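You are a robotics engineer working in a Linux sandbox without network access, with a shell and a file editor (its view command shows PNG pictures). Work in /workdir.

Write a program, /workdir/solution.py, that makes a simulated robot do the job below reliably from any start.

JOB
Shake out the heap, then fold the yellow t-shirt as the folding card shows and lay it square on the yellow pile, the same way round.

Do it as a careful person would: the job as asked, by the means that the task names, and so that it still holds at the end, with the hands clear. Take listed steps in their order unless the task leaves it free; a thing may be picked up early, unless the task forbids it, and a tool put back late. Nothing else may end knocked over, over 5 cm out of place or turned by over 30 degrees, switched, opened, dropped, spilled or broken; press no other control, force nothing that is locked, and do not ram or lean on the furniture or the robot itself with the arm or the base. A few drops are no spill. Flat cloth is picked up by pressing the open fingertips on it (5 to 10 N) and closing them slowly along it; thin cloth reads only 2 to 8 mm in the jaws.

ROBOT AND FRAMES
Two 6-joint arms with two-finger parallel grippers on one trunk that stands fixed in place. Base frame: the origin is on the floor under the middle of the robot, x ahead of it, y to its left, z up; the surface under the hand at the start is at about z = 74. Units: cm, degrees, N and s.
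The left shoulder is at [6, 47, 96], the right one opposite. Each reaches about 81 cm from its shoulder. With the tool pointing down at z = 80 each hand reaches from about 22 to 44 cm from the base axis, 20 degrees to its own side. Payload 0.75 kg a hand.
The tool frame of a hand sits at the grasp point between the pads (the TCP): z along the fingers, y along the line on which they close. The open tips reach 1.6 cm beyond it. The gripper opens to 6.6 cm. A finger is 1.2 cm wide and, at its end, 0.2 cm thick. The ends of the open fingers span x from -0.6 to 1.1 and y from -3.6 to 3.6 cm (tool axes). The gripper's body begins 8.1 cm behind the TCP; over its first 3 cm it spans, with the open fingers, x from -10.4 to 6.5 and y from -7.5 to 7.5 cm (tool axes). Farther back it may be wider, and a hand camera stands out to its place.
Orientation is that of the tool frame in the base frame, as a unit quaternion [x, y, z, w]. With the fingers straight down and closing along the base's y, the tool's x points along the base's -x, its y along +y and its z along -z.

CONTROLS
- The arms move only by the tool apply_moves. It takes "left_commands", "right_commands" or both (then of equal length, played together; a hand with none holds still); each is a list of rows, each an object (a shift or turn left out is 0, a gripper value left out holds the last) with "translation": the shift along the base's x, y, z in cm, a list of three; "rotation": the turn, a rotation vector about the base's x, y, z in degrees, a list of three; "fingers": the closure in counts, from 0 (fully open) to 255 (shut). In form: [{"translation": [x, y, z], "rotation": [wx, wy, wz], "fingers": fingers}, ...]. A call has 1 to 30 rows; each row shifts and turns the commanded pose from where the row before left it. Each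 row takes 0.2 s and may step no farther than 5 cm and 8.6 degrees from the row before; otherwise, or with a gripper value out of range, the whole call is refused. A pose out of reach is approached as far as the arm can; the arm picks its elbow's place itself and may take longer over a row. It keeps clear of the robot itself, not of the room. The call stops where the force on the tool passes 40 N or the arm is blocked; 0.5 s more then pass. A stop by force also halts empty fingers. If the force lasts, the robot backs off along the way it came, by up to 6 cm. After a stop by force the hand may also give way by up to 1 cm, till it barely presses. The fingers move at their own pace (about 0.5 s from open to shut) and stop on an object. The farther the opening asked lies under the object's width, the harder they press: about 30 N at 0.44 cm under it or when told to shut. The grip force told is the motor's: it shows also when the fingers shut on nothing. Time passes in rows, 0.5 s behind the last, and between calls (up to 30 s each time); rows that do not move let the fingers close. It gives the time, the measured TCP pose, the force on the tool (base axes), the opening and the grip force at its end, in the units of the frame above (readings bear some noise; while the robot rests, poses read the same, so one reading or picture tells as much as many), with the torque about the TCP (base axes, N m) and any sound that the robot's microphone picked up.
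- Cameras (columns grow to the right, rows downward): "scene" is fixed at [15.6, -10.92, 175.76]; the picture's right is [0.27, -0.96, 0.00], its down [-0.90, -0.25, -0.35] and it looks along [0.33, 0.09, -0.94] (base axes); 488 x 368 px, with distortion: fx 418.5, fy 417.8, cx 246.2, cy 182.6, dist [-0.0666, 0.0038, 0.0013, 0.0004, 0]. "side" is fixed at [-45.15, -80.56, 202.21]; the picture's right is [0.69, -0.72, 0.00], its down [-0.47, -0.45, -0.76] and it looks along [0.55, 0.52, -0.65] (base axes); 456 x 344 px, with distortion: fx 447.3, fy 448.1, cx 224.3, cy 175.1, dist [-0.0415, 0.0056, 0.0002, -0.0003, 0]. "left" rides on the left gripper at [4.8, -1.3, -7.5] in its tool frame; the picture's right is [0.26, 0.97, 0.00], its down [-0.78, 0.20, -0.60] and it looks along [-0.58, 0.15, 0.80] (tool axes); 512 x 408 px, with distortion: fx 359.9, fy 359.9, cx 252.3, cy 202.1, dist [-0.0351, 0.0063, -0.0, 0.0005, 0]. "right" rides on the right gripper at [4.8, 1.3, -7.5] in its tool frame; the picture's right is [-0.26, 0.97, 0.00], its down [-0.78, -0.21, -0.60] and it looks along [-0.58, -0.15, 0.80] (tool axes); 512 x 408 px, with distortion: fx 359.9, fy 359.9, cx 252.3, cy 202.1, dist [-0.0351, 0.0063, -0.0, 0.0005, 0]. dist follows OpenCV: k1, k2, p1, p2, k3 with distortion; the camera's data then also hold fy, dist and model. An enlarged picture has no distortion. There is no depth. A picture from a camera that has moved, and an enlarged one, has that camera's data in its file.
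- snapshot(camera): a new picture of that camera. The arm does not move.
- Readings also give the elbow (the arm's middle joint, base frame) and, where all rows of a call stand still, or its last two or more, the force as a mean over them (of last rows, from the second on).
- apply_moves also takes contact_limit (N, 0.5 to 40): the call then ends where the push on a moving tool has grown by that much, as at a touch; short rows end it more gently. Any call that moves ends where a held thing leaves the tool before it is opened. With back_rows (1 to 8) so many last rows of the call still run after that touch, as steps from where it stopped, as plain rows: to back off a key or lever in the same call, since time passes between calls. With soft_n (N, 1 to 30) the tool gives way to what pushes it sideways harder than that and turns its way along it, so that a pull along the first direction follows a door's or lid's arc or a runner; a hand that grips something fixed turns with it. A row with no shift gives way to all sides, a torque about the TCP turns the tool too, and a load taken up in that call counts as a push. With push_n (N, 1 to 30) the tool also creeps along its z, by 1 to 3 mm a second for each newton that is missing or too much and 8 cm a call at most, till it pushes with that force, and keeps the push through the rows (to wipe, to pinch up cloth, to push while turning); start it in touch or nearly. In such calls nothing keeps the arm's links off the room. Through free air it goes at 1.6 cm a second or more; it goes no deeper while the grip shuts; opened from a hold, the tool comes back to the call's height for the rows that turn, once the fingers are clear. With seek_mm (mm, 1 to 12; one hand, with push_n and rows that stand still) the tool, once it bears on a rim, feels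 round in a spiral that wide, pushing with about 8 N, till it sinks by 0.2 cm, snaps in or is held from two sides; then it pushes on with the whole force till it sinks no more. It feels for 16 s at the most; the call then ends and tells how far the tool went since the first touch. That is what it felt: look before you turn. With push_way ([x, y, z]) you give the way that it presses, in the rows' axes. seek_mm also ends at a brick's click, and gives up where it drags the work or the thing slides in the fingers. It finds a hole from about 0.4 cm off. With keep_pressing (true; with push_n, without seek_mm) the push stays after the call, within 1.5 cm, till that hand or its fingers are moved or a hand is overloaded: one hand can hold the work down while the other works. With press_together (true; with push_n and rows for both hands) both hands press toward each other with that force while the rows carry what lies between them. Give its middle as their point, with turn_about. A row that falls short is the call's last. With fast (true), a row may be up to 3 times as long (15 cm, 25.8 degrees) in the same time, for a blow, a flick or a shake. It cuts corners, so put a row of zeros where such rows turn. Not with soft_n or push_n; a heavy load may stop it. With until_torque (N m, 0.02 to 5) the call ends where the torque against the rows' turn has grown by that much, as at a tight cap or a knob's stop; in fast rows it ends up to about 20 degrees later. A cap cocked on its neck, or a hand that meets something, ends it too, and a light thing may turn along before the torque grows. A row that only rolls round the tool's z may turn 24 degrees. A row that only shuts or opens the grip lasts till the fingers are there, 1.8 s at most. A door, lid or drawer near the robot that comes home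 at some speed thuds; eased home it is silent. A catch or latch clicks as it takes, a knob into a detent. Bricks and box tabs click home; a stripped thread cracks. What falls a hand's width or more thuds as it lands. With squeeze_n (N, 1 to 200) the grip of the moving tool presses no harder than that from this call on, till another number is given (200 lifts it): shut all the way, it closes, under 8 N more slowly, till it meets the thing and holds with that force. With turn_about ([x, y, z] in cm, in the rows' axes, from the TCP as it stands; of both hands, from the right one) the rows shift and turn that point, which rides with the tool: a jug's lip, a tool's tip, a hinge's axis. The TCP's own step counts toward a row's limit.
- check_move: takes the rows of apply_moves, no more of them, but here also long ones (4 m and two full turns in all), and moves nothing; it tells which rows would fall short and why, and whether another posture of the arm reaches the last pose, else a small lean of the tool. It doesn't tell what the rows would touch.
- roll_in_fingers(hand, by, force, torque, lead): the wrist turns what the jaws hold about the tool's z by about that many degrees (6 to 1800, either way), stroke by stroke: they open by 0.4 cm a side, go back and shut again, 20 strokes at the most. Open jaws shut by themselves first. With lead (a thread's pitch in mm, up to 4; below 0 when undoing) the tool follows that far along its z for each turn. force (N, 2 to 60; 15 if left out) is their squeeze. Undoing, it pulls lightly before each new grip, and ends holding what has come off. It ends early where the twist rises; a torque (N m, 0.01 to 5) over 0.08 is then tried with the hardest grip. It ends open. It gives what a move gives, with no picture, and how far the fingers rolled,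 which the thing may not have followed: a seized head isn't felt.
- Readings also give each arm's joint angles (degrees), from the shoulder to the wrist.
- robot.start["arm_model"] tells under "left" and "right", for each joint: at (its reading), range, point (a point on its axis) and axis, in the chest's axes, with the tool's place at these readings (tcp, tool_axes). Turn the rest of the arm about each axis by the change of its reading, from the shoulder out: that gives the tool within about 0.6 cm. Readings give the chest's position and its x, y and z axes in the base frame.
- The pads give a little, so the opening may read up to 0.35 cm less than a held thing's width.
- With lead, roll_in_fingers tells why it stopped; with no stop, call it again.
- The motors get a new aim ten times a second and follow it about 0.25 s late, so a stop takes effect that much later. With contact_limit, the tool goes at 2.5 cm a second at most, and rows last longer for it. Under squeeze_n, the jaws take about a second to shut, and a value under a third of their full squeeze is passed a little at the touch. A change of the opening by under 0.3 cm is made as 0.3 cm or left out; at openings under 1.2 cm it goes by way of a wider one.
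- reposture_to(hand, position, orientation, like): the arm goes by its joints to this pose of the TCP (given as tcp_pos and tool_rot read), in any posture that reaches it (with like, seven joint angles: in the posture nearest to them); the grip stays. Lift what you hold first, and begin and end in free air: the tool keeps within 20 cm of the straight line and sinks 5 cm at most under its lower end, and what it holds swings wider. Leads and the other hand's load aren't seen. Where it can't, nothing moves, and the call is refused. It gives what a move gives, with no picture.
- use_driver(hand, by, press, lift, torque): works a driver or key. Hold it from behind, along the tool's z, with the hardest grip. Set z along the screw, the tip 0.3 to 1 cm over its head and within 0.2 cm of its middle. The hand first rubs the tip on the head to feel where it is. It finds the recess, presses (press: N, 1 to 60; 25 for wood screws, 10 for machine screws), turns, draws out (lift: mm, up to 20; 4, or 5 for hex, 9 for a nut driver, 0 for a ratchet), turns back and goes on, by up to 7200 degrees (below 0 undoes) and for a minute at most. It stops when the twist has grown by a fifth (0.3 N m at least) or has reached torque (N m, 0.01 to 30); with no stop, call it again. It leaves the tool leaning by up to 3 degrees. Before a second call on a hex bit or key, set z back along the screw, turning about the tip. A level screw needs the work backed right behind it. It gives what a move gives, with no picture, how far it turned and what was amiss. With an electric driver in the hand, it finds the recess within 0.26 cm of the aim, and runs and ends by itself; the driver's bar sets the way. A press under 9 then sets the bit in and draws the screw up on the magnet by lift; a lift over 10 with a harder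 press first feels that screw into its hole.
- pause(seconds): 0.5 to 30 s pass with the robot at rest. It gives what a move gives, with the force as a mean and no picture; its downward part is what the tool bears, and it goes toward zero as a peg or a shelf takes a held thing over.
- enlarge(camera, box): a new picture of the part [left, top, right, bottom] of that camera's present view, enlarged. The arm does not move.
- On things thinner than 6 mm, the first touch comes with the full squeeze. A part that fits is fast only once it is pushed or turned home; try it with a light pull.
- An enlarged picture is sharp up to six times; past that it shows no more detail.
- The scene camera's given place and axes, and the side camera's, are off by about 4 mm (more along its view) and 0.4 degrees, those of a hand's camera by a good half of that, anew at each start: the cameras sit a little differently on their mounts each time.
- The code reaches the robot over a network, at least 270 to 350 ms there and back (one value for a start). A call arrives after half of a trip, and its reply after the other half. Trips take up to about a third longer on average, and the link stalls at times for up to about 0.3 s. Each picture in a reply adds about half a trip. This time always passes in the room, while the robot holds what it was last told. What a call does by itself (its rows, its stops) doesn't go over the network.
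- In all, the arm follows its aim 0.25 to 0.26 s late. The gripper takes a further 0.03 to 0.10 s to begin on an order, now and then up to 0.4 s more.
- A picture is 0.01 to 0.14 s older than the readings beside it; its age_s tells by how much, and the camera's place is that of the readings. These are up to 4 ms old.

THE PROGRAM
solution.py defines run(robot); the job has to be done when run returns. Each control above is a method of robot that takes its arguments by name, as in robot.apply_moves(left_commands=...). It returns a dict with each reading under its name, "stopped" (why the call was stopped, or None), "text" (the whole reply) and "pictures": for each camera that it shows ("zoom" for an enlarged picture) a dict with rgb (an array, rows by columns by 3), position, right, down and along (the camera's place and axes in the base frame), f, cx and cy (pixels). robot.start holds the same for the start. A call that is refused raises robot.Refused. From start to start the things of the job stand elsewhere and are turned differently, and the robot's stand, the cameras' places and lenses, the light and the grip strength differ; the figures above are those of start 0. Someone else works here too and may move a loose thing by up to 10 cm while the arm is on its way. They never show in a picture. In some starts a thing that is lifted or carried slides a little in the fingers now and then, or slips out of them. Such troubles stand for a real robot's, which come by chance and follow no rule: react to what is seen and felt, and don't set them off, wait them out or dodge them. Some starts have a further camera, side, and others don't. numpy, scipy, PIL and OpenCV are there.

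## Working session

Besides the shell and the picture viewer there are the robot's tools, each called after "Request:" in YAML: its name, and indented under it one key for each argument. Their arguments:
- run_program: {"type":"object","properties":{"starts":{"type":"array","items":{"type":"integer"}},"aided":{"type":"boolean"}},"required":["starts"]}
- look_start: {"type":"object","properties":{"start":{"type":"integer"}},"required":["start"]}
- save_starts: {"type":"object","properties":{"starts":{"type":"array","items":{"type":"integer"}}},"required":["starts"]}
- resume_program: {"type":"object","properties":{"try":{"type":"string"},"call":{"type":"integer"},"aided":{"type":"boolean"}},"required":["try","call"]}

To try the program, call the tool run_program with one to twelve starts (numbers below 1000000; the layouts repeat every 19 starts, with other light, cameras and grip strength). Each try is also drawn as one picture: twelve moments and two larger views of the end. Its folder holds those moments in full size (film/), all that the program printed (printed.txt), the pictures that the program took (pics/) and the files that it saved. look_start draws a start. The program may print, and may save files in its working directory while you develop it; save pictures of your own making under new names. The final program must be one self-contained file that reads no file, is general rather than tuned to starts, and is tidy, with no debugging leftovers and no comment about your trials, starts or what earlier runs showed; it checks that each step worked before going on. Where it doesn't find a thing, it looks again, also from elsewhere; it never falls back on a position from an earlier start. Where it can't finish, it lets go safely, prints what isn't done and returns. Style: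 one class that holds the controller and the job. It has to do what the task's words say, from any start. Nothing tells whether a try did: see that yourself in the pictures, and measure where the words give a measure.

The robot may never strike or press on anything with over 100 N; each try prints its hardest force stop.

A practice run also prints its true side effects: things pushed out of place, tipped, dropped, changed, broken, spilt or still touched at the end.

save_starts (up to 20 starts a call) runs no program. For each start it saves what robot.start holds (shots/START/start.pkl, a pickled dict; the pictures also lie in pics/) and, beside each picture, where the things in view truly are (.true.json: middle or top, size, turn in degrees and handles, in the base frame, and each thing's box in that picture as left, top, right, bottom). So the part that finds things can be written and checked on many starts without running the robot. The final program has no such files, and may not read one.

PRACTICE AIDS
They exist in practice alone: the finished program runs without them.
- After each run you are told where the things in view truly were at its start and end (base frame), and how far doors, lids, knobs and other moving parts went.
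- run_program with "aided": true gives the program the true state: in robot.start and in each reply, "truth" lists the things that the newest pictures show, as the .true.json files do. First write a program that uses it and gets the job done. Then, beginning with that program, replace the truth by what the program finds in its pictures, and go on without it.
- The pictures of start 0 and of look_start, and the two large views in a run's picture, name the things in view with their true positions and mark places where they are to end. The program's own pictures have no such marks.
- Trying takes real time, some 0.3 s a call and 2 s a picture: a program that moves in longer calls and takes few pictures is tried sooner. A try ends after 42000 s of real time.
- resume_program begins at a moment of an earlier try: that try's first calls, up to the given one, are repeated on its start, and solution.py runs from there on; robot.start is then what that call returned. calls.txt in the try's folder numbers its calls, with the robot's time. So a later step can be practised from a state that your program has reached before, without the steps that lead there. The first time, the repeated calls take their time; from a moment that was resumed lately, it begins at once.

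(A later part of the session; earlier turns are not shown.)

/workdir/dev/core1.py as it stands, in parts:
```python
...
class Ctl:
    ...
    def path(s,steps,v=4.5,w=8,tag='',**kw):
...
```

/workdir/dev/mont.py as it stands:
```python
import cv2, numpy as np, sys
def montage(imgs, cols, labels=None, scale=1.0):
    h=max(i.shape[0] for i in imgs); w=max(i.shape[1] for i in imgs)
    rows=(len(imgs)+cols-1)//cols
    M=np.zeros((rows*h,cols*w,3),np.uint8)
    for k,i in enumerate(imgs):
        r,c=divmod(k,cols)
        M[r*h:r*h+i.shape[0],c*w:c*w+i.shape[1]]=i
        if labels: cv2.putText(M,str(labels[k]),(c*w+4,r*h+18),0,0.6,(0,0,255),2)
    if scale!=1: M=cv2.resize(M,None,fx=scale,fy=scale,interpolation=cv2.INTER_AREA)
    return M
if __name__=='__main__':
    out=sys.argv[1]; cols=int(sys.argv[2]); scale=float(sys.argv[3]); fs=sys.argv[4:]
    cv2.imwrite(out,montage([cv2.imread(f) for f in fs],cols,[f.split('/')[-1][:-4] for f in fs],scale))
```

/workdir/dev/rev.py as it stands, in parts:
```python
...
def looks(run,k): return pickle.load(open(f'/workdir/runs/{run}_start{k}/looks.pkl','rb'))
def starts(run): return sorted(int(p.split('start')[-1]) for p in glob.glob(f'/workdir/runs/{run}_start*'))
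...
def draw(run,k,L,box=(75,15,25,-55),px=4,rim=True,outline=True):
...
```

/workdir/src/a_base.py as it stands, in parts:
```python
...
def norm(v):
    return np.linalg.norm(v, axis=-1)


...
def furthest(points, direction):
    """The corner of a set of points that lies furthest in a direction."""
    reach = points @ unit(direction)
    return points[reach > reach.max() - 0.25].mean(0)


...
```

```bash
cd /workdir; for r in 020 023 028 036 038; do echo "=== $r"; grep -vE '^    [lr] |^    \{' runs/${r}_start3/log.txt | sed 's/ *left joints allow.*//' | cut -c1-260; done
```

```text
=== 020
variant {}
  look v01_start 89 T [[61.6, 5.6, 74.2], [27.8, 5.8, 74.6], [22.0, -27.8, 66.9], [68.8, -31.0, 74.1]] neck [41.9, -40.1, 74.2] open 0.93 top 76.0 pile [39.6, 22.9, 1.0]
  own {'left': (11, np.float64(-33.629686954464965)), 'right': (11.5, np.float64(8.24614336189191))}
  pinch {'left': [55.5, 4.5, 74.0, 25.6, -6.6, -3.6], 'right': [53.8, -37.3, 74.0, -0.9, 3.9, 12.5]} {'left': 5, 'right': 3.4}
[90] start 10r wall 4 t 178.7  
     l [55.7, 5.7, 76.1, 27.7, -7.0, -3.3] err [0.2, 1.1, 0.0] F [1.3, -1.2, 0.3] w 4.96 q [44, 60, 0, 52, -22, 45, 54]
     r [53.6, -38.0, 76.7, -0.6, 3.6, 11.4] err [-0.1, -0.7, 0.6] F [1.7, 0.8, 0.1] w 3.47 q [10, 42, 0, 81, 2, 55, -2]
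[91] start 5r push wall 73 t 185.3  
     l [55.6, 4.2, 74.4, 30.3, -9.2, -3.7] err [0.2, 0.6, -0.7] F [-2.6, 4.2, 6.9] w 0.31 q [46, 62, 0, 52, -26, 40, 58]
     r [53.6, -37.1, 74.1, -0.7, 4.0, 11.6] err [-0.3, -0.4, -0.6] F [-4.0, -0.9, 7.8] w 0.54 q [11, 45, 0, 81, 2, 52, -2]
  widths [0.31, 0.54]
  gap 41.00518585391523
[92] start 11r wall 101 t 188.6  
     l [61.2, 4.7, 114.4, 54.4, -41.6, -3.6] err [0.2, -0.1, -2.9] F [2.3, -3.0, -1.4] w 0.31 q [38, 32, 0, 51, -2, 29, 35]
     r [71.0, -34.9, 114.8, 57.0, 11.0, 12.1] err [0.5, 0.5, -2.5] F [3.1, 2.9, 0.9] w 0.27 q [11, 30, 0, 48, 0, 42, -1]
[95] start 18r wall 141 t 194.0  
     l [28.9, 5.8, 75.0, 0.2, 1.4, -4.0] err [-0.1, 1.1, -0.8] F [2.5, -4.1, -0.7] w 0.27 q [61, 42, 0, 85, -4, 54, 60]
     r [29.4, -36.9, 76.5, 0.9, -0.1, 11.9] err [0.4, -0.5, 0.7] F [0.6, 1.1, 1.0] w 0.27 q [24, 11, 0, 140, -3, 26, 15]
  look v02_start 96 T [[33.5, 6.6, 75.2], [52.4, 7.6, 74.4], [63.0, -28.4, 74.1], [41.7, -31.8, 74.5]] neck [37.6, -39.1, 74.5] open 0.71 top 77.9 pile [39.6, 22.9, 1.0]
  refit [36.3, -27.6, -90.4] 1.0
  edge -1 [10.4, 8.7] {'left': [-7.7, -33.3], 'right': [-6.8, 9.4]}
[99] start 5r push wall 181 t 198.1  
     l [29.1, 5.1, 75.1, 0.3, 1.1, -3.8] err [0.0, 1.5, -1.0] F [-0.3, 1.9, -0.1] w 4.45 q [61, 43, 0, 83, -4, 55, 60]
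     r [28.7, -36.6, 74.8, 0.3, -0.3, 11.7] err [0.1, -0.6, 0.2] F [0.9, -0.4, -0.6] w 4.45 q [25, 14, 0, 141, -4, 22, 17]
[100] start 6r wall 198 t 200.3  
     l [29.0, 5.1, 81.1, -0.1, 2.3, -3.3] err [-0.0, 1.6, -0.4] F [-0.5, 1.0, -0.9] w 3.47 q [62, 37, 0, 80, -4, 65, 60]
     r [28.0, -36.9, 81.3, -0.4, -0.7, 11.7] err [-0.6, -0.9, 0.1] F [-1.0, -0.6, -1.9] w 3.47 q [26, 0, 0, 140, -3, 38, 16]
[101] start 7r wall 200 t 202.7  
     l [19.5, 62.7, 105.2, -0.0, 0.2, 46.8] err [-0.4, 0.7, 1.2] F [-1.3, -0.4, -0.6] w 3.47 q [-46, -28, 0, 115, -3, 93, 1]
     r [20.1, -66.1, 104.2, -0.4, -0.1, -53.8] err [0.2, -0.1, 0.2] F [-1.1, 0.8, -1.0] w 3.47 q [-50, -22, 0, 113, -3, 87, 4]
  look v03_start 102 T [[33.9, 6.0, 75.0], [52.3, 7.6, 74.4], [63.0, -28.4, 74.1], [41.7, -31.8, 74.5]] neck [37.9, -39.3, 74.2] open 0.72 top 76.9 pile [39.6, 22.9, 1.0]
  refit [36.3, -27.8, -90.2] 1.0
  edge -1 [10.4, 9.5] {}
== end call 104 wall 203 t 202.7
=== 023
variant {}
  look v01_start 103 T [[33.9, 6.0, 75.0], [52.3, 7.6, 74.4], [63.0, -28.4, 74.1], [41.7, -31.8, 74.5]] neck [37.9, -39.3, 74.2] open 0.72 top 76.9 pile [39.6, 22.9, 1.5]
  refit [36.3, -27.8, -90.3] 1.0
  edge -1 [10.4, 9.5] {}
  spots [15.9, -35.0] [25.8, -0.5] {'left': [13.9, -33.7], 'right': [23.3, -0.8]}
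  scoop {'left': [50.4, 5.8, 74.0, -2.9, -20.0, -89.9], 'right': [59.6, -27.1, 74.0, -0.6, 10.0, 93.4]} {'left': 3.6, 'right': 3.6}
[104] start 12r wall 5 t 207.2  
     l [52.3, 6.0, 75.3, 0.1, -23.7, -89.4] err [0.2, 0.2, -0.8] F [-1.6, 0.8, 0.0] w 3.47 q [36, 62, 0, 47, 20, 59, -62]
     r [61.3, -27.3, 76.1, 2.7, 11.7, 92.7] err [-0.0, -0.3, 0.0] F [1.9, 1.0, 0.1] w 3.47 q [17, 60, 0, 48, 9, 65, -79]
[105] start 9r push wall 62 t 209.8  
     l [51.1, 5.9, 73.8, -2.2, -21.7, -89.1] err [0.9, 0.2, -2.2] F [3.8, -0.1, 5.1] w 0.2 q [36, 64, 0, 46, 19, 61, -60]
     r [60.2, -27.2, 74.1, -0.2, 11.1, 92.5] err [0.6, -0.3, -1.1] F [6.2, 0.7, 7.8] w 0.27 q [17, 61, 0, 48, 9, 66, -79]
  widths [0.2, 0.27] {'left': [0.7, 0.1], 'right': [0.6, -0.1]}
[106] start 11r wall 137 t 212.9  
     l [42.5, 6.0, 77.4, 25.7, -19.5, -89.9] err [0.7, 0.1, 0.9] F [1.4, -1.0, 1.7] w 0.2 q [51, 38, 0, 96, -29, 16, -13]
     r [37.5, -27.1, 79.5, 30.6, 4.0, 92.5] err [0.2, -0.1, 1.0] F [0.6, -0.8, 0.7] w 0.24 q [42, 14, 0, 136, -79, 15, 25]
  look v02_start 107 T [[33.9, 6.2, 75.0], [44.2, 7.2, 76.9], [38.5, -28.9, 79.3], [41.9, -31.6, 74.5]] neck [38.3, -39.1, 74.2] open 0.55 top 79.9 pile [39.6, 22.9, 1.5]
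  edge 1 [11.0, 11.6] {'left': [6.0, -33.8], 'right': [1.2, -0.7]}
  further [2.15233771 1.66800014]
[108] start 2r wall 178 t 214.7  
     l [40.0, 6.3, 76.0, 24.8, -18.3, -90.3] err [0.3, 0.4, -0.5] F [1.5, -2.8, -2.6] w 0.2 q [54, 37, 0, 99, -36, 16, -5]
     r [35.7, -27.3, 78.7, 30.0, 2.8, 93.1] err [0.1, -0.3, 0.2] F [1.9, 0.5, -2.1] w 0.24 q [45, 14, 0, 138, -82, 16, 30]
[111] start 6r wall 237 t 217.9  
     l [37.7, 8.1, 84.9, 25.5, -19.5, -90.2] err [0.2, 0.5, -0.8] F [0.0, -0.2, -1.6] w 2.99 q [55, 22, 0, 107, -27, 22, -13]
     r [32.5, -27.9, 87.4, 40.5, 10.0, 93.4] err [0.0, -0.2, 0.2] F [1.3, 1.9, 0.3] w 3.06 q [50, -9, 0, 149, -85, 20, 35]
[112] start 11r wall 240 t 221.0  
     l [20.5, 61.3, 104.8, -0.1, -0.2, 46.1] err [0.6, -0.6, 0.8] F [-1.1, -0.5, -0.8] w 2.99 q [-41, -28, 0, 116, -3, 92, 5]
     r [19.9, -65.6, 103.9, -0.1, 0.3, -53.2] err [-0.0, 0.3, -0.1] F [-0.7, 0.6, -0.7] w 3.06 q [-50, -23, 0, 114, -3, 87, 3]
  look v03_start 113 T [[33.8, 6.2, 75.0], [42.1, 7.2, 75.6], [35.9, -28.6, 76.2], [41.9, -31.6, 74.5]] neck [38.3, -39.1, 74.2] open 0.53 top 76.9 pile [39.6, 23.0, 1.5]
  edge 1 [10.0, 10.9] {}
  edge -1 [10.4, 9.3] {}
== end call 115 wall 243 t 221.0
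=== 028
variant {}
  look v01_start 114 T [[33.8, 6.2, 75.0], [42.1, 7.2, 75.6], [35.9, -28.6, 76.2], [41.9, -31.6, 74.5]] neck [38.3, -39.1, 74.2] open 0.53 top 76.9 pile [39.6, 22.9, 1.5]
  spots {'left': [7.7, -33.0], 'right': [-8.3, -31.8]} mid [-0.3, 0.8] shoulder 11.0
  scoop {'left': [44.1, 5.2, 74.0, -4.1, -7.0, -0.6], 'right': [28.1, 4.0, 74.0, 6.3, -6.7, 2.6]} {'left': 4.0, 'right': 4.0}
[115] start 11r wall 4 t 225.5
     l [44.3, 7.6, 76.4, -3.5, -6.3, 0.8] err [0.2, 0.4, -0.2] F [1.0, -1.1, 0.4] w 4.01 q [43, 53, 0, 59, 5, 66, 42]
     r [28.1, 5.2, 76.7, 9.0, -3.6, 2.7] err [0.0, -0.7, 0.1] F [0.9, 0.5, 0.2] w 4.05 q [71, 57, 0, 52, -13, 70, 73]
[116] start 10r push wall 72 t 228.4
     l [44.3, 5.7, 73.8, -3.7, -6.4, 0.8] err [0.4, 0.9, -1.5] F [-3.2, 6.3, 6.6] w 0.58 q [45, 59, 0, 52, 5, 67, 44]
     r [28.2, 4.5, 74.5, 8.8, -5.3, 2.5] err [0.0, -0.1, -0.7] F [0.6, 1.7, 7.1] w 0.48 q [71, 59, 0, 52, -13, 69, 73]
  widths [0.58, 0.48] {'left': [0.1, 0.5], 'right': [0.1, 0.5]}
  needed [ 1.25333695 27.30076686] shift 18.503719893068457 height 20.820055255184887
[117] start 11r wall 160 t 231.4
     l [46.8, 23.1, 93.3, -4.7, -6.2, 0.3] err [0.2, -0.1, -0.8] F [4.3, -2.6, 0.5] w 0.54 q [27, 28, 0, 72, 5, 82, 27]
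     r [31.5, 22.0, 93.1, 27.8, 48.7, 0.9] err [0.6, -1.2, -1.6] F [-0.8, -5.4, 0.2] w 0.34 q [73, 50, 0, 52, -26, 22, 91]
  look v02_start 118 T [[36.1, 19.9, 95.2], [45.6, 22.5, 96.0], [38.3, -2.4, 76.1], [44.1, -5.9, 74.5]] neck [40.0, -13.1, 74.3] open 0.43 top 96.1 pile [39.6, 22.9, 1.5]
  follow [37.5, -0.5, -90.3] -> [38.7, -2.1, -93.3] 217 of 240
[120] start 14r wall 301 t 236.4
     l [47.4, -8.0, 77.9, 17.8, -32.0, 1.1] err [0.2, 0.7, -0.1] F [0.0, -0.8, 0.1] w 0.54 q [51, 60, 0, 50, 9, 34, 47]
     r [31.1, -8.5, 78.4, 6.0, 29.3, 2.1] err [-0.0, -0.5, 0.4] F [0.6, -0.1, 0.6] w 0.34 q [51, 25, 0, 117, 49, 16, 4]
  at {'left': [8.9, 5.4], 'right': [-7.2, 6.8]} {'left': (np.float64(8.808636239495037), np.float64(6.198914284396047)), 'right': (np.float64(-7.191363760504962), np.float64(6.198914284396047))}
[121] start 6r wall 366 t 238.6
     l [47.0, -7.7, 82.2, 16.7, -31.1, 0.6] err [-0.2, 1.1, -2.8] F [-0.1, 0.3, -1.7] w 3.43 q [52, 56, 0, 50, 7, 40, 48]
     r [30.6, -9.0, 83.9, 5.0, 27.9, 1.8] err [-0.5, -1.1, -1.1] F [-0.7, 0.2, -1.2] w 3.43 q [51, 17, 0, 116, 31, 24, 24]
[122] start 8r wall 377 t 241.1
     l [19.9, 61.5, 104.5, 0.0, -0.3, 47.9] err [-0.0, -0.4, 0.5] F [-1.2, -0.2, -0.6] w 3.43 q [-43, -29, 0, 117, -3, 92, 5]
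     r [19.7, -65.8, 103.8, -0.1, -0.1, -54.1] err [-0.2, 0.1, -0.2] F [-0.8, 0.3, -0.7] w 3.43 q [-50, -23, 0, 114, -3, 87, 4]
  look v03_start 123 T [[37.1, -11.4, 75.3], [46.7, -12.2, 75.6], [38.0, -2.8, 75.7], [44.1, -5.9, 74.5]] neck [40.0, -13.2, 74.3] open 0.27 top 78.9 pile [39.6, 22.9, 1.0]
  ends [-12.3, 12.0]
== end call 125 wall 380 t 241.1
=== 036
variant {}
  look v01_start 124 T [[37.1, -11.4, 75.3], [46.7, -12.2, 75.6], [38.0, -2.8, 75.7], [44.1, -5.9, 74.5]] neck [40.0, -13.2, 74.3] open 0.27 top 78.9 pile [39.6, 22.9, 1.0]
  ends [-12.2, 12.0]
  spots {'left': [-5.7, 6.3], 'right': [7.8, 6.3]} mid 0.8 shoulder 11.1 sides [-9.0, 10.7]
  scoop {'left': [32.7, -8.0, 74.0, 19.0, -3.9, -46.1], 'right': [46.2, -8.8, 74.0, -5.2, 6.1, 40.5]} {'left': 6.4, 'right': 6.4}
[125] start 11r wall 7 t 245.6
     l [30.0, -9.3, 76.9, 21.3, -7.6, -46.7] err [-0.4, 0.9, -0.9] F [-0.9, 3.8, 0.0] w 6.36 q [73, 58, 0, 53, -24, 57, 37]
     r [48.8, -12.2, 77.9, -4.9, 5.9, 39.8] err [0.6, -0.9, 0.1] F [1.4, 0.9, 0.1] w 6.46 q [37, 54, 0, 55, 5, 70, -5]
[126] start 10r push wall 84 t 248.4
     l [32.7, -8.5, 74.9, 21.3, -7.3, -47.2] err [-1.0, -0.2, -2.4] F [-0.9, 0.1, 5.8] w 0.71 q [70, 60, 0, 51, -24, 55, 35]
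     r [46.3, -8.4, 74.4, -4.1, 6.6, 39.7] err [1.3, -1.0, -1.8] F [1.6, -1.6, 10.7] w 0.68 q [42, 57, 0, 56, 6, 64, 0]
  widths [0.71, 0.68] {'left': [0.0, -0.4], 'right': [0.1, 0.4]}
  slant {'left': np.float64(63.70845483106672), 'right': np.float64(41.96340943669163)}
[127] start 29r wall 215 t 255.1
     l [28.0, 30.3, 100.7, 0.7, -64.6, -87.6] err [-0.3, 0.2, 0.1] F [-1.3, -1.4, -0.4] w 0.65 q [-5, -16, 0, 138, 63, 81, -117]
     r [29.3, 14.2, 98.4, -2.2, 38.3, -88.9] err [0.7, -0.4, -2.2] F [2.9, 4.7, 0.4] w 0.61 q [64, 39, 0, 51, 20, 55, 146]
[132] start 10r wall 293 t 259.9
     l [44.9, 30.9, 82.5, 1.5, -64.3, -38.1] err [-0.5, 0.5, 0.4] F [-2.7, 0.3, 0.8] w 0.65 q [-3, 36, 0, 109, 70, 71, -89]
     r [45.2, 14.4, 81.4, 7.7, 55.9, -106.9] err [-0.4, -0.5, -0.7] F [-1.0, -0.6, 1.6] w 0.58 q [51, 63, 0, 48, 57, 30, 116]
  at {'left': [7.8, 5.4], 'right': [-8.6, 5.5]}
[135] start 7r wall 346 t 263.3
     l [44.7, 35.8, 89.1, 0.7, -64.8, -37.6] err [-0.5, 0.1, -0.7] F [0.2, 0.0, -1.2] w 3.03 q [-10, 27, 0, 107, 62, 80, -80]
     r [44.7, 9.1, 87.3, 5.9, 52.9, -108.2] err [-0.1, -0.8, -3.1] F [0.1, 0.0, -1.3] w 2.99 q [47, 48, 0, 65, 55, 34, 117]
[136] start 9r wall 348 t 266.0
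     l [20.0, 61.7, 104.0, -0.6, -0.9, 46.1] err [0.1, -0.2, -0.0] F [-0.8, 0.4, -0.9] w 3.03 q [-43, -28, 0, 118, -3, 91, 3]
     r [20.3, -66.0, 104.3, -0.5, 0.5, -54.2] err [0.4, -0.1, 0.3] F [-1.8, 0.5, -1.6] w 2.99 q [-50, -22, 0, 112, -3, 88, 4]
  look v02_start 137 T [[50.5, 24.7, 78.8], [51.5, 16.9, 80.1], [39.8, 24.3, 78.6], [40.3, 18.1, 79.9]] neck [47.8, 22.0, 78.7] open 0.27 top 82.7 pile [39.6, 22.9, 1.0]
{'name': 'yellow t-shirt', 'centre': [39.1, 22.6, 79.6], 'corners': [[29.2, 33.8, 79.1], [29.7, 13.0, 80.0], [51.8, 13.1, 79.6], [51.8, 31.7, 78.8]], 'top_z': 82.7, 'own_corners': [[50.5, 24.7, 78.8], [51.5, 16.9, 80.1], [39.8, 24.3, 78.6], [40.3, 18.1, 79.9]]
== end call 139 wall 351 t 266.0
=== 038
variant {}
[132] start 5r wall 31 t 258.9
     l [27.5, 31.4, 99.7, 0.1, -64.8, -89.2] err [-0.3, 0.1, 0.6] F [0.5, -2.5, 1.1] w 0.65 q [-8, -15, 0, 139, 62, 83, -121]
     r [28.3, 13.1, 98.1, -1.8, 39.4, -88.8] err [0.2, -0.2, -1.0] F [1.5, 3.5, -0.2] w 0.61 q [64, 35, 0, 60, 21, 50, 145]
[133] start 1r wall 48 t 259.9
     l [28.0, 31.5, 98.1, 0.7, -64.7, -88.9] err [-0.1, 0.2, 0.6] F [0.3, -2.7, 0.6] w 0.65 q [-8, -12, 0, 140, 62, 81, -125]
     r [28.3, 13.0, 97.8, -1.7, 39.3, -89.1] err [0.4, -0.3, -1.3] F [1.1, 5.3, 1.0] w 0.61 q [64, 35, 0, 61, 21, 49, 145]
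[136] start 2r wall 80 t 262.1
     l [28.0, 31.4, 98.0, 0.5, -64.8, -88.8] err [-0.1, 0.1, 0.5] F [0.2, -1.7, 0.3] w 0.65 q [-8, -12, 0, 140, 62, 81, -125]
     r [28.4, 13.1, 97.7, -1.6, 39.2, -89.1] err [0.5, -0.3, -1.4] F [1.2, 5.3, 0.8] w 0.71 q [64, 35, 0, 61, 21, 49, 145]
[139] start 5r wall 140 t 265.1
     l [36.2, 31.6, 91.7, 1.0, -64.9, -63.4] err [-0.5, 0.1, 0.3] F [-2.6, -3.0, -0.1] w 0.65 q [-6, 11, 0, 128, 66, 75, -109]
     r [36.1, 12.9, 92.3, -2.5, 39.4, -101.7] err [-0.3, -0.6, -1.1] F [-3.4, -2.8, 0.5] w 0.71 q [57, 47, 0, 48, 26, 52, 148]
[140] start 5r wall 176 t 267.1
     l [46.1, 31.8, 82.1, 1.1, -64.5, -38.2] err [-0.5, 0.2, 0.2] F [-2.4, -0.8, 1.4] w 0.61 q [-4, 38, 0, 105, 68, 73, -87]
     r [46.2, 13.6, 82.7, 7.7, 55.4, -107.9] err [-0.5, -0.1, -0.5] F [-0.1, 1.1, 0.4] w 0.71 q [50, 62, 0, 47, 54, 32, 120]
  at {'left': [8.7, 6.7], 'right': [-9.4, 6.4]}
[143] start 7r wall 223 t 270.8
     l [46.0, 37.0, 88.7, 0.9, -65.0, -37.3] err [-0.6, 0.0, -0.8] F [0.7, 1.1, -2.1] w 3.03 q [-12, 30, 0, 104, 61, 81, -79]
     r [45.9, 8.1, 88.7, 5.1, 51.2, -109.1] err [-0.0, -0.7, -2.9] F [2.1, 1.9, 0.4] w 3.03 q [46, 48, 0, 61, 49, 38, 124]
[144] start 9r wall 226 t 273.5
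     l [20.2, 62.0, 104.3, -0.2, -0.3, 46.4] err [0.3, 0.1, 0.3] F [-0.4, 0.0, 0.0] w 3.03 q [-43, -28, 0, 117, -3, 91, 3]
     r [20.0, -65.9, 103.3, -0.6, 0.5, -54.2] err [0.1, -0.0, -0.7] F [-1.4, 1.4, -0.7] w 3.03 q [-50, -22, 0, 114, -3, 86, 4]
  look v01_start 145 T [[50.9, 24.7, 78.8], [52.6, 16.6, 79.5], [40.6, 22.6, 78.6], [41.2, 17.5, 79.3]] neck [50.5, 22.3, 79.1] open 0.28 top 82.1 pile [40.0, 23.7, -1.5]
{'name': 'yellow t-shirt', 'centre': [39.8, 21.3, 79.5], 'corners': [[29.4, 31.7, 78.8], [30.7, 10.0, 79.1], [53.1, 12.9, 78.6], [51.1, 32.4, 78.5]], 'top_z': 82.1, 'own_corners': [[50.9, 24.7, 78.8], [52.6, 16.6, 79.5], [40.6, 22.6, 78.6], [41.2, 17.5, 79.3]]
== end call 147 wall 229 t 273.5
```

```bash
cd /workdir; PX=3.2 COLS=7 python dev/rev.py 013 'lay_face' && echo ok
```

```text
68
ok
```

View /workdir/tmp/a.png

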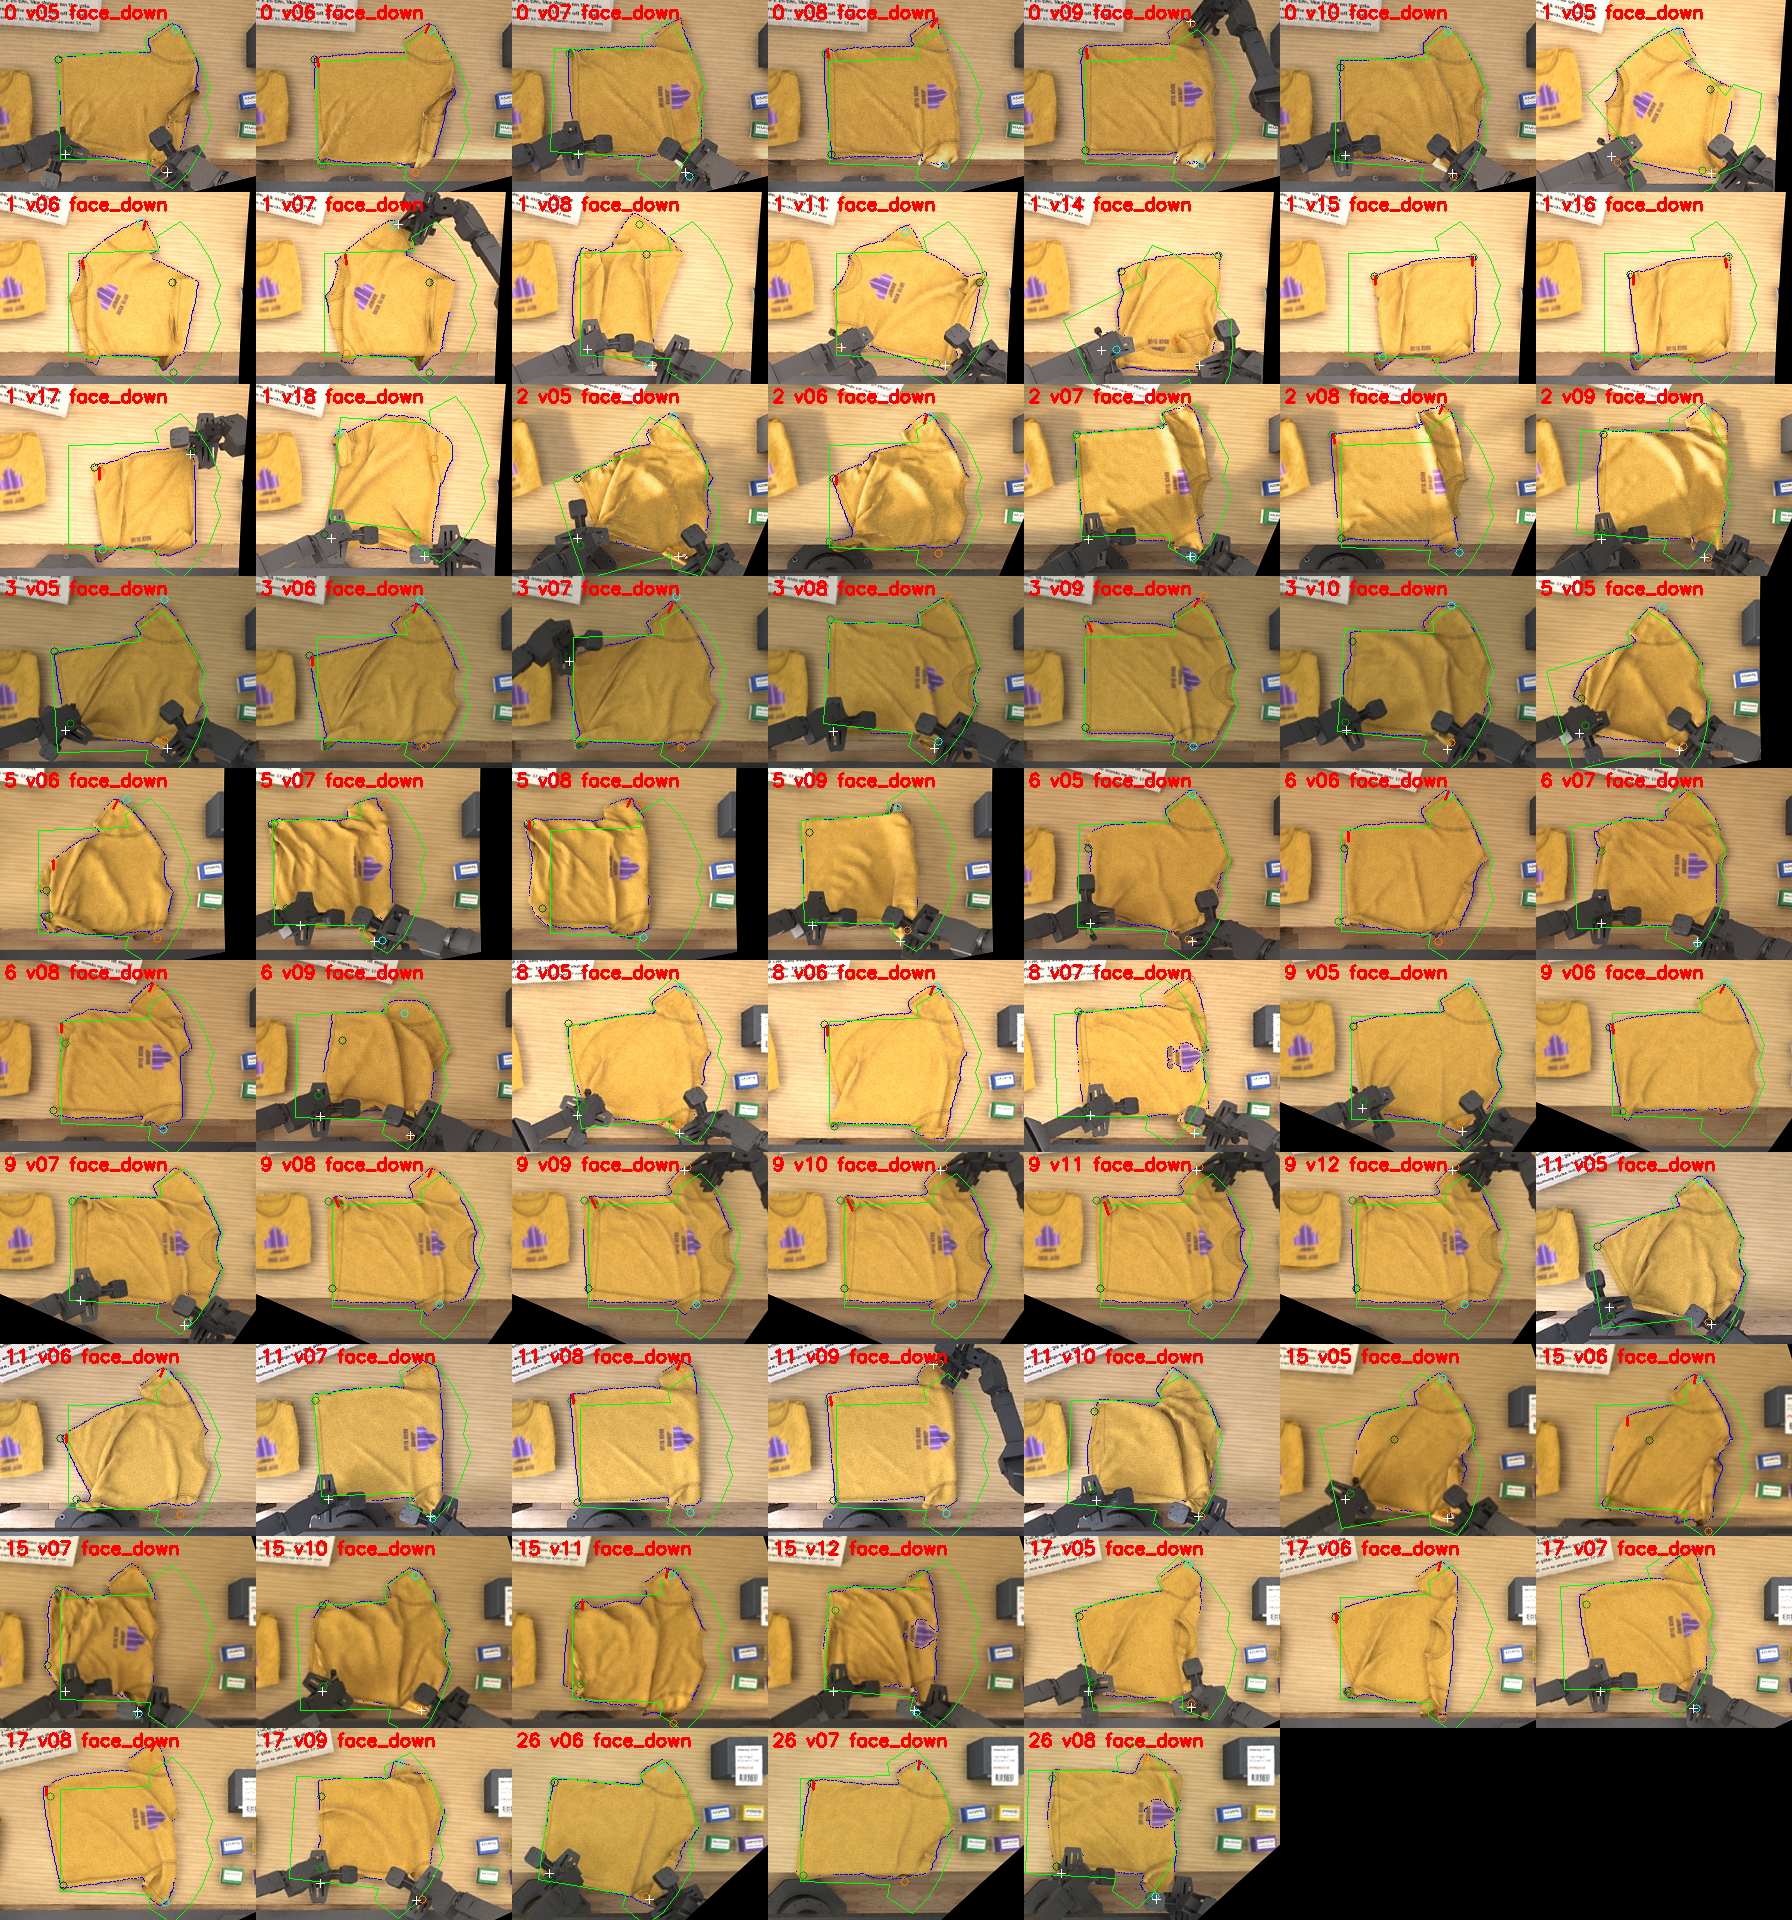

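```bash
cd /workdir; cat > tmp/t1.py <<'E'
import sys; sys.path.insert(0,'/workdir/dev')
from rev import *
ims=[];lab=[]
for run in ('012','013'):
  for k in starts(run):
    try: Ls=looks(run,k)
    except Exception as e: continue
    seen=False
    for i,L in enumerate(Ls):
        if 'trail' in L['name'] and 'trail' not in Ls[i-1]['name'] and L['T']:
            C=np.array(L['T']['own_corners']); r=L['held']['right'][:3]
            held=norm(C-r).argmin(); out=[]
            for b in (0,-0.2,-0.35,-0.5):
                p=furthest(L['rim'],(b,1)); d=norm(C[:,:2]-p); out.append(f"{d.argmin()}({d.min():.0f})")
            print(run,k,L['name'][:3],'held',held,round(norm(C-r).min(),1),out)
            ims.append(draw(run,k,L,px=3.2)); lab.append(f"{run} {k} {L['name'][:3]}")
cv2.imwrite('/workdir/tmp/a.png',montage(ims,7,lab,1))
E
python tmp/t1.py
```

```text
012 0 v03 held 2 0.6 ['0(1)', '0(1)', '0(1)', '0(1)']
012 1 v03 held 2 1.7 ['0(1)', '0(0)', '0(0)', '0(1)']
012 1 v06 held 3 3.2 ['1(1)', '1(1)', '1(1)', '1(1)']
012 1 v09 held 2 2.8 ['0(1)', '0(0)', '0(0)', '0(0)']
012 1 v12 held 3 2.7 ['1(3)', '1(2)', '1(2)', '1(2)']
012 2 v03 held 2 0.5 ['0(0)', '0(0)', '0(0)', '0(1)']
012 2 v06 held 3 2.2 ['1(0)', '1(0)', '1(0)', '1(0)']
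012 3 v03 held 2 2.1 ['0(3)', '0(3)', '0(4)', '0(4)']
012 3 v06 held 3 3.0 ['1(0)', '1(1)', '1(1)', '1(1)']
012 3 v09 held 2 3.4 ['0(3)', '0(5)', '0(6)', '0(7)']
012 3 v12 held 3 3.4 ['1(1)', '1(1)', '1(1)', '1(1)']
012 4 v03 held 1 17.0 ['3(2)', '3(1)', '3(2)', '3(2)']
012 5 v03 held 2 2.4 ['0(3)', '0(3)', '0(3)', '0(3)']
012 5 v06 held 3 0.8 ['2(5)', '2(5)', '2(6)', '2(7)']
012 8 v03 held 2 1.8 ['0(0)', '0(1)', '0(1)', '0(1)']
012 8 v06 held 3 2.3 ['1(0)', '1(1)', '1(1)', '1(4)']
012 8 v09 held 2 1.4 ['0(1)', '0(2)', '0(2)', '0(2)']
012 9 v03 held 2 2.7 ['0(1)', '0(1)', '0(1)', '0(1)']
012 9 v06 held 3 3.4 ['1(1)', '1(1)', '1(0)', '1(0)']
012 11 v03 held 2 1.5 ['0(1)', '0(1)', '0(2)', '0(2)']
012 11 v06 held 3 1.6 ['1(1)', '1(1)', '1(1)', '1(1)']
012 14 v03 held 2 1.7 ['0(1)', '0(1)', '0(1)', '0(1)']
012 14 v06 held 3 1.7 ['1(1)', '1(1)', '1(1)', '1(0)']
012 14 v09 held 2 1.7 ['0(1)', '0(1)', '0(2)', '0(5)']
012 14 v12 held 3 1.6 ['1(1)', '1(1)', '1(1)', '1(1)']
012 17 v03 held 2 1.7 ['0(1)', '0(1)', '0(0)', '0(0)']
012 17 v06 held 3 1.8 ['1(1)', '1(1)', '1(1)', '1(0)']
012 17 v09 held 2 2.3 ['0(2)', '0(2)', '0(1)', '0(1)']
012 17 v12 held 3 1.2 ['1(2)', '1(2)', '1(2)', '1(2)']
012 26 v04 held 2 1.0 ['0(1)', '0(1)', '0(1)', '0(1)']
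013 0 v03 held 2 0.7 ['0(1)', '0(1)', '0(1)', '0(1)']
013 1 v03 held 2 2.2 ['3(7)', '0(1)', '0(1)', '0(0)']
013 1 v09 held 2 1.9 ['3(1)', '3(1)', '3(1)', '3(1)']
013 1 v12 held 0 3.3 ['2(8)', '2(5)', '2(1)', '2(2)']
013 2 v03 held 2 1.1 ['0(0)', '0(0)', '0(0)', '0(0)']
013 3 v03 held 2 2.8 ['0(2)', '0(2)', '0(2)', '0(2)']
013 5 v03 held 2 2.7 ['0(3)', '0(2)', '0(2)', '0(2)']
013 6 v03 held 2 1.6 ['0(1)', '0(1)', '0(1)', '0(5)']
013 8 v03 held 2 1.5 ['0(0)', '0(1)', '0(1)', '0(1)']
013 9 v03 held 2 2.4 ['0(1)', '0(1)', '0(1)', '0(1)']
013 11 v03 held 2 0.7 ['0(1)', '0(1)', '0(1)', '0(1)']
013 15 v03 held 2 0.5 ['0(1)', '0(1)', '0(0)', '0(0)']
013 15 v08 held 2 0.8 ['0(2)', '0(2)', '0(2)', '0(2)']
013 17 v03 held 2 1.2 ['0(0)', '0(0)', '0(0)', '0(0)']
013 26 v04 held 2 1.5 ['0(1)', '0(1)', '0(1)', '0(4)']
```

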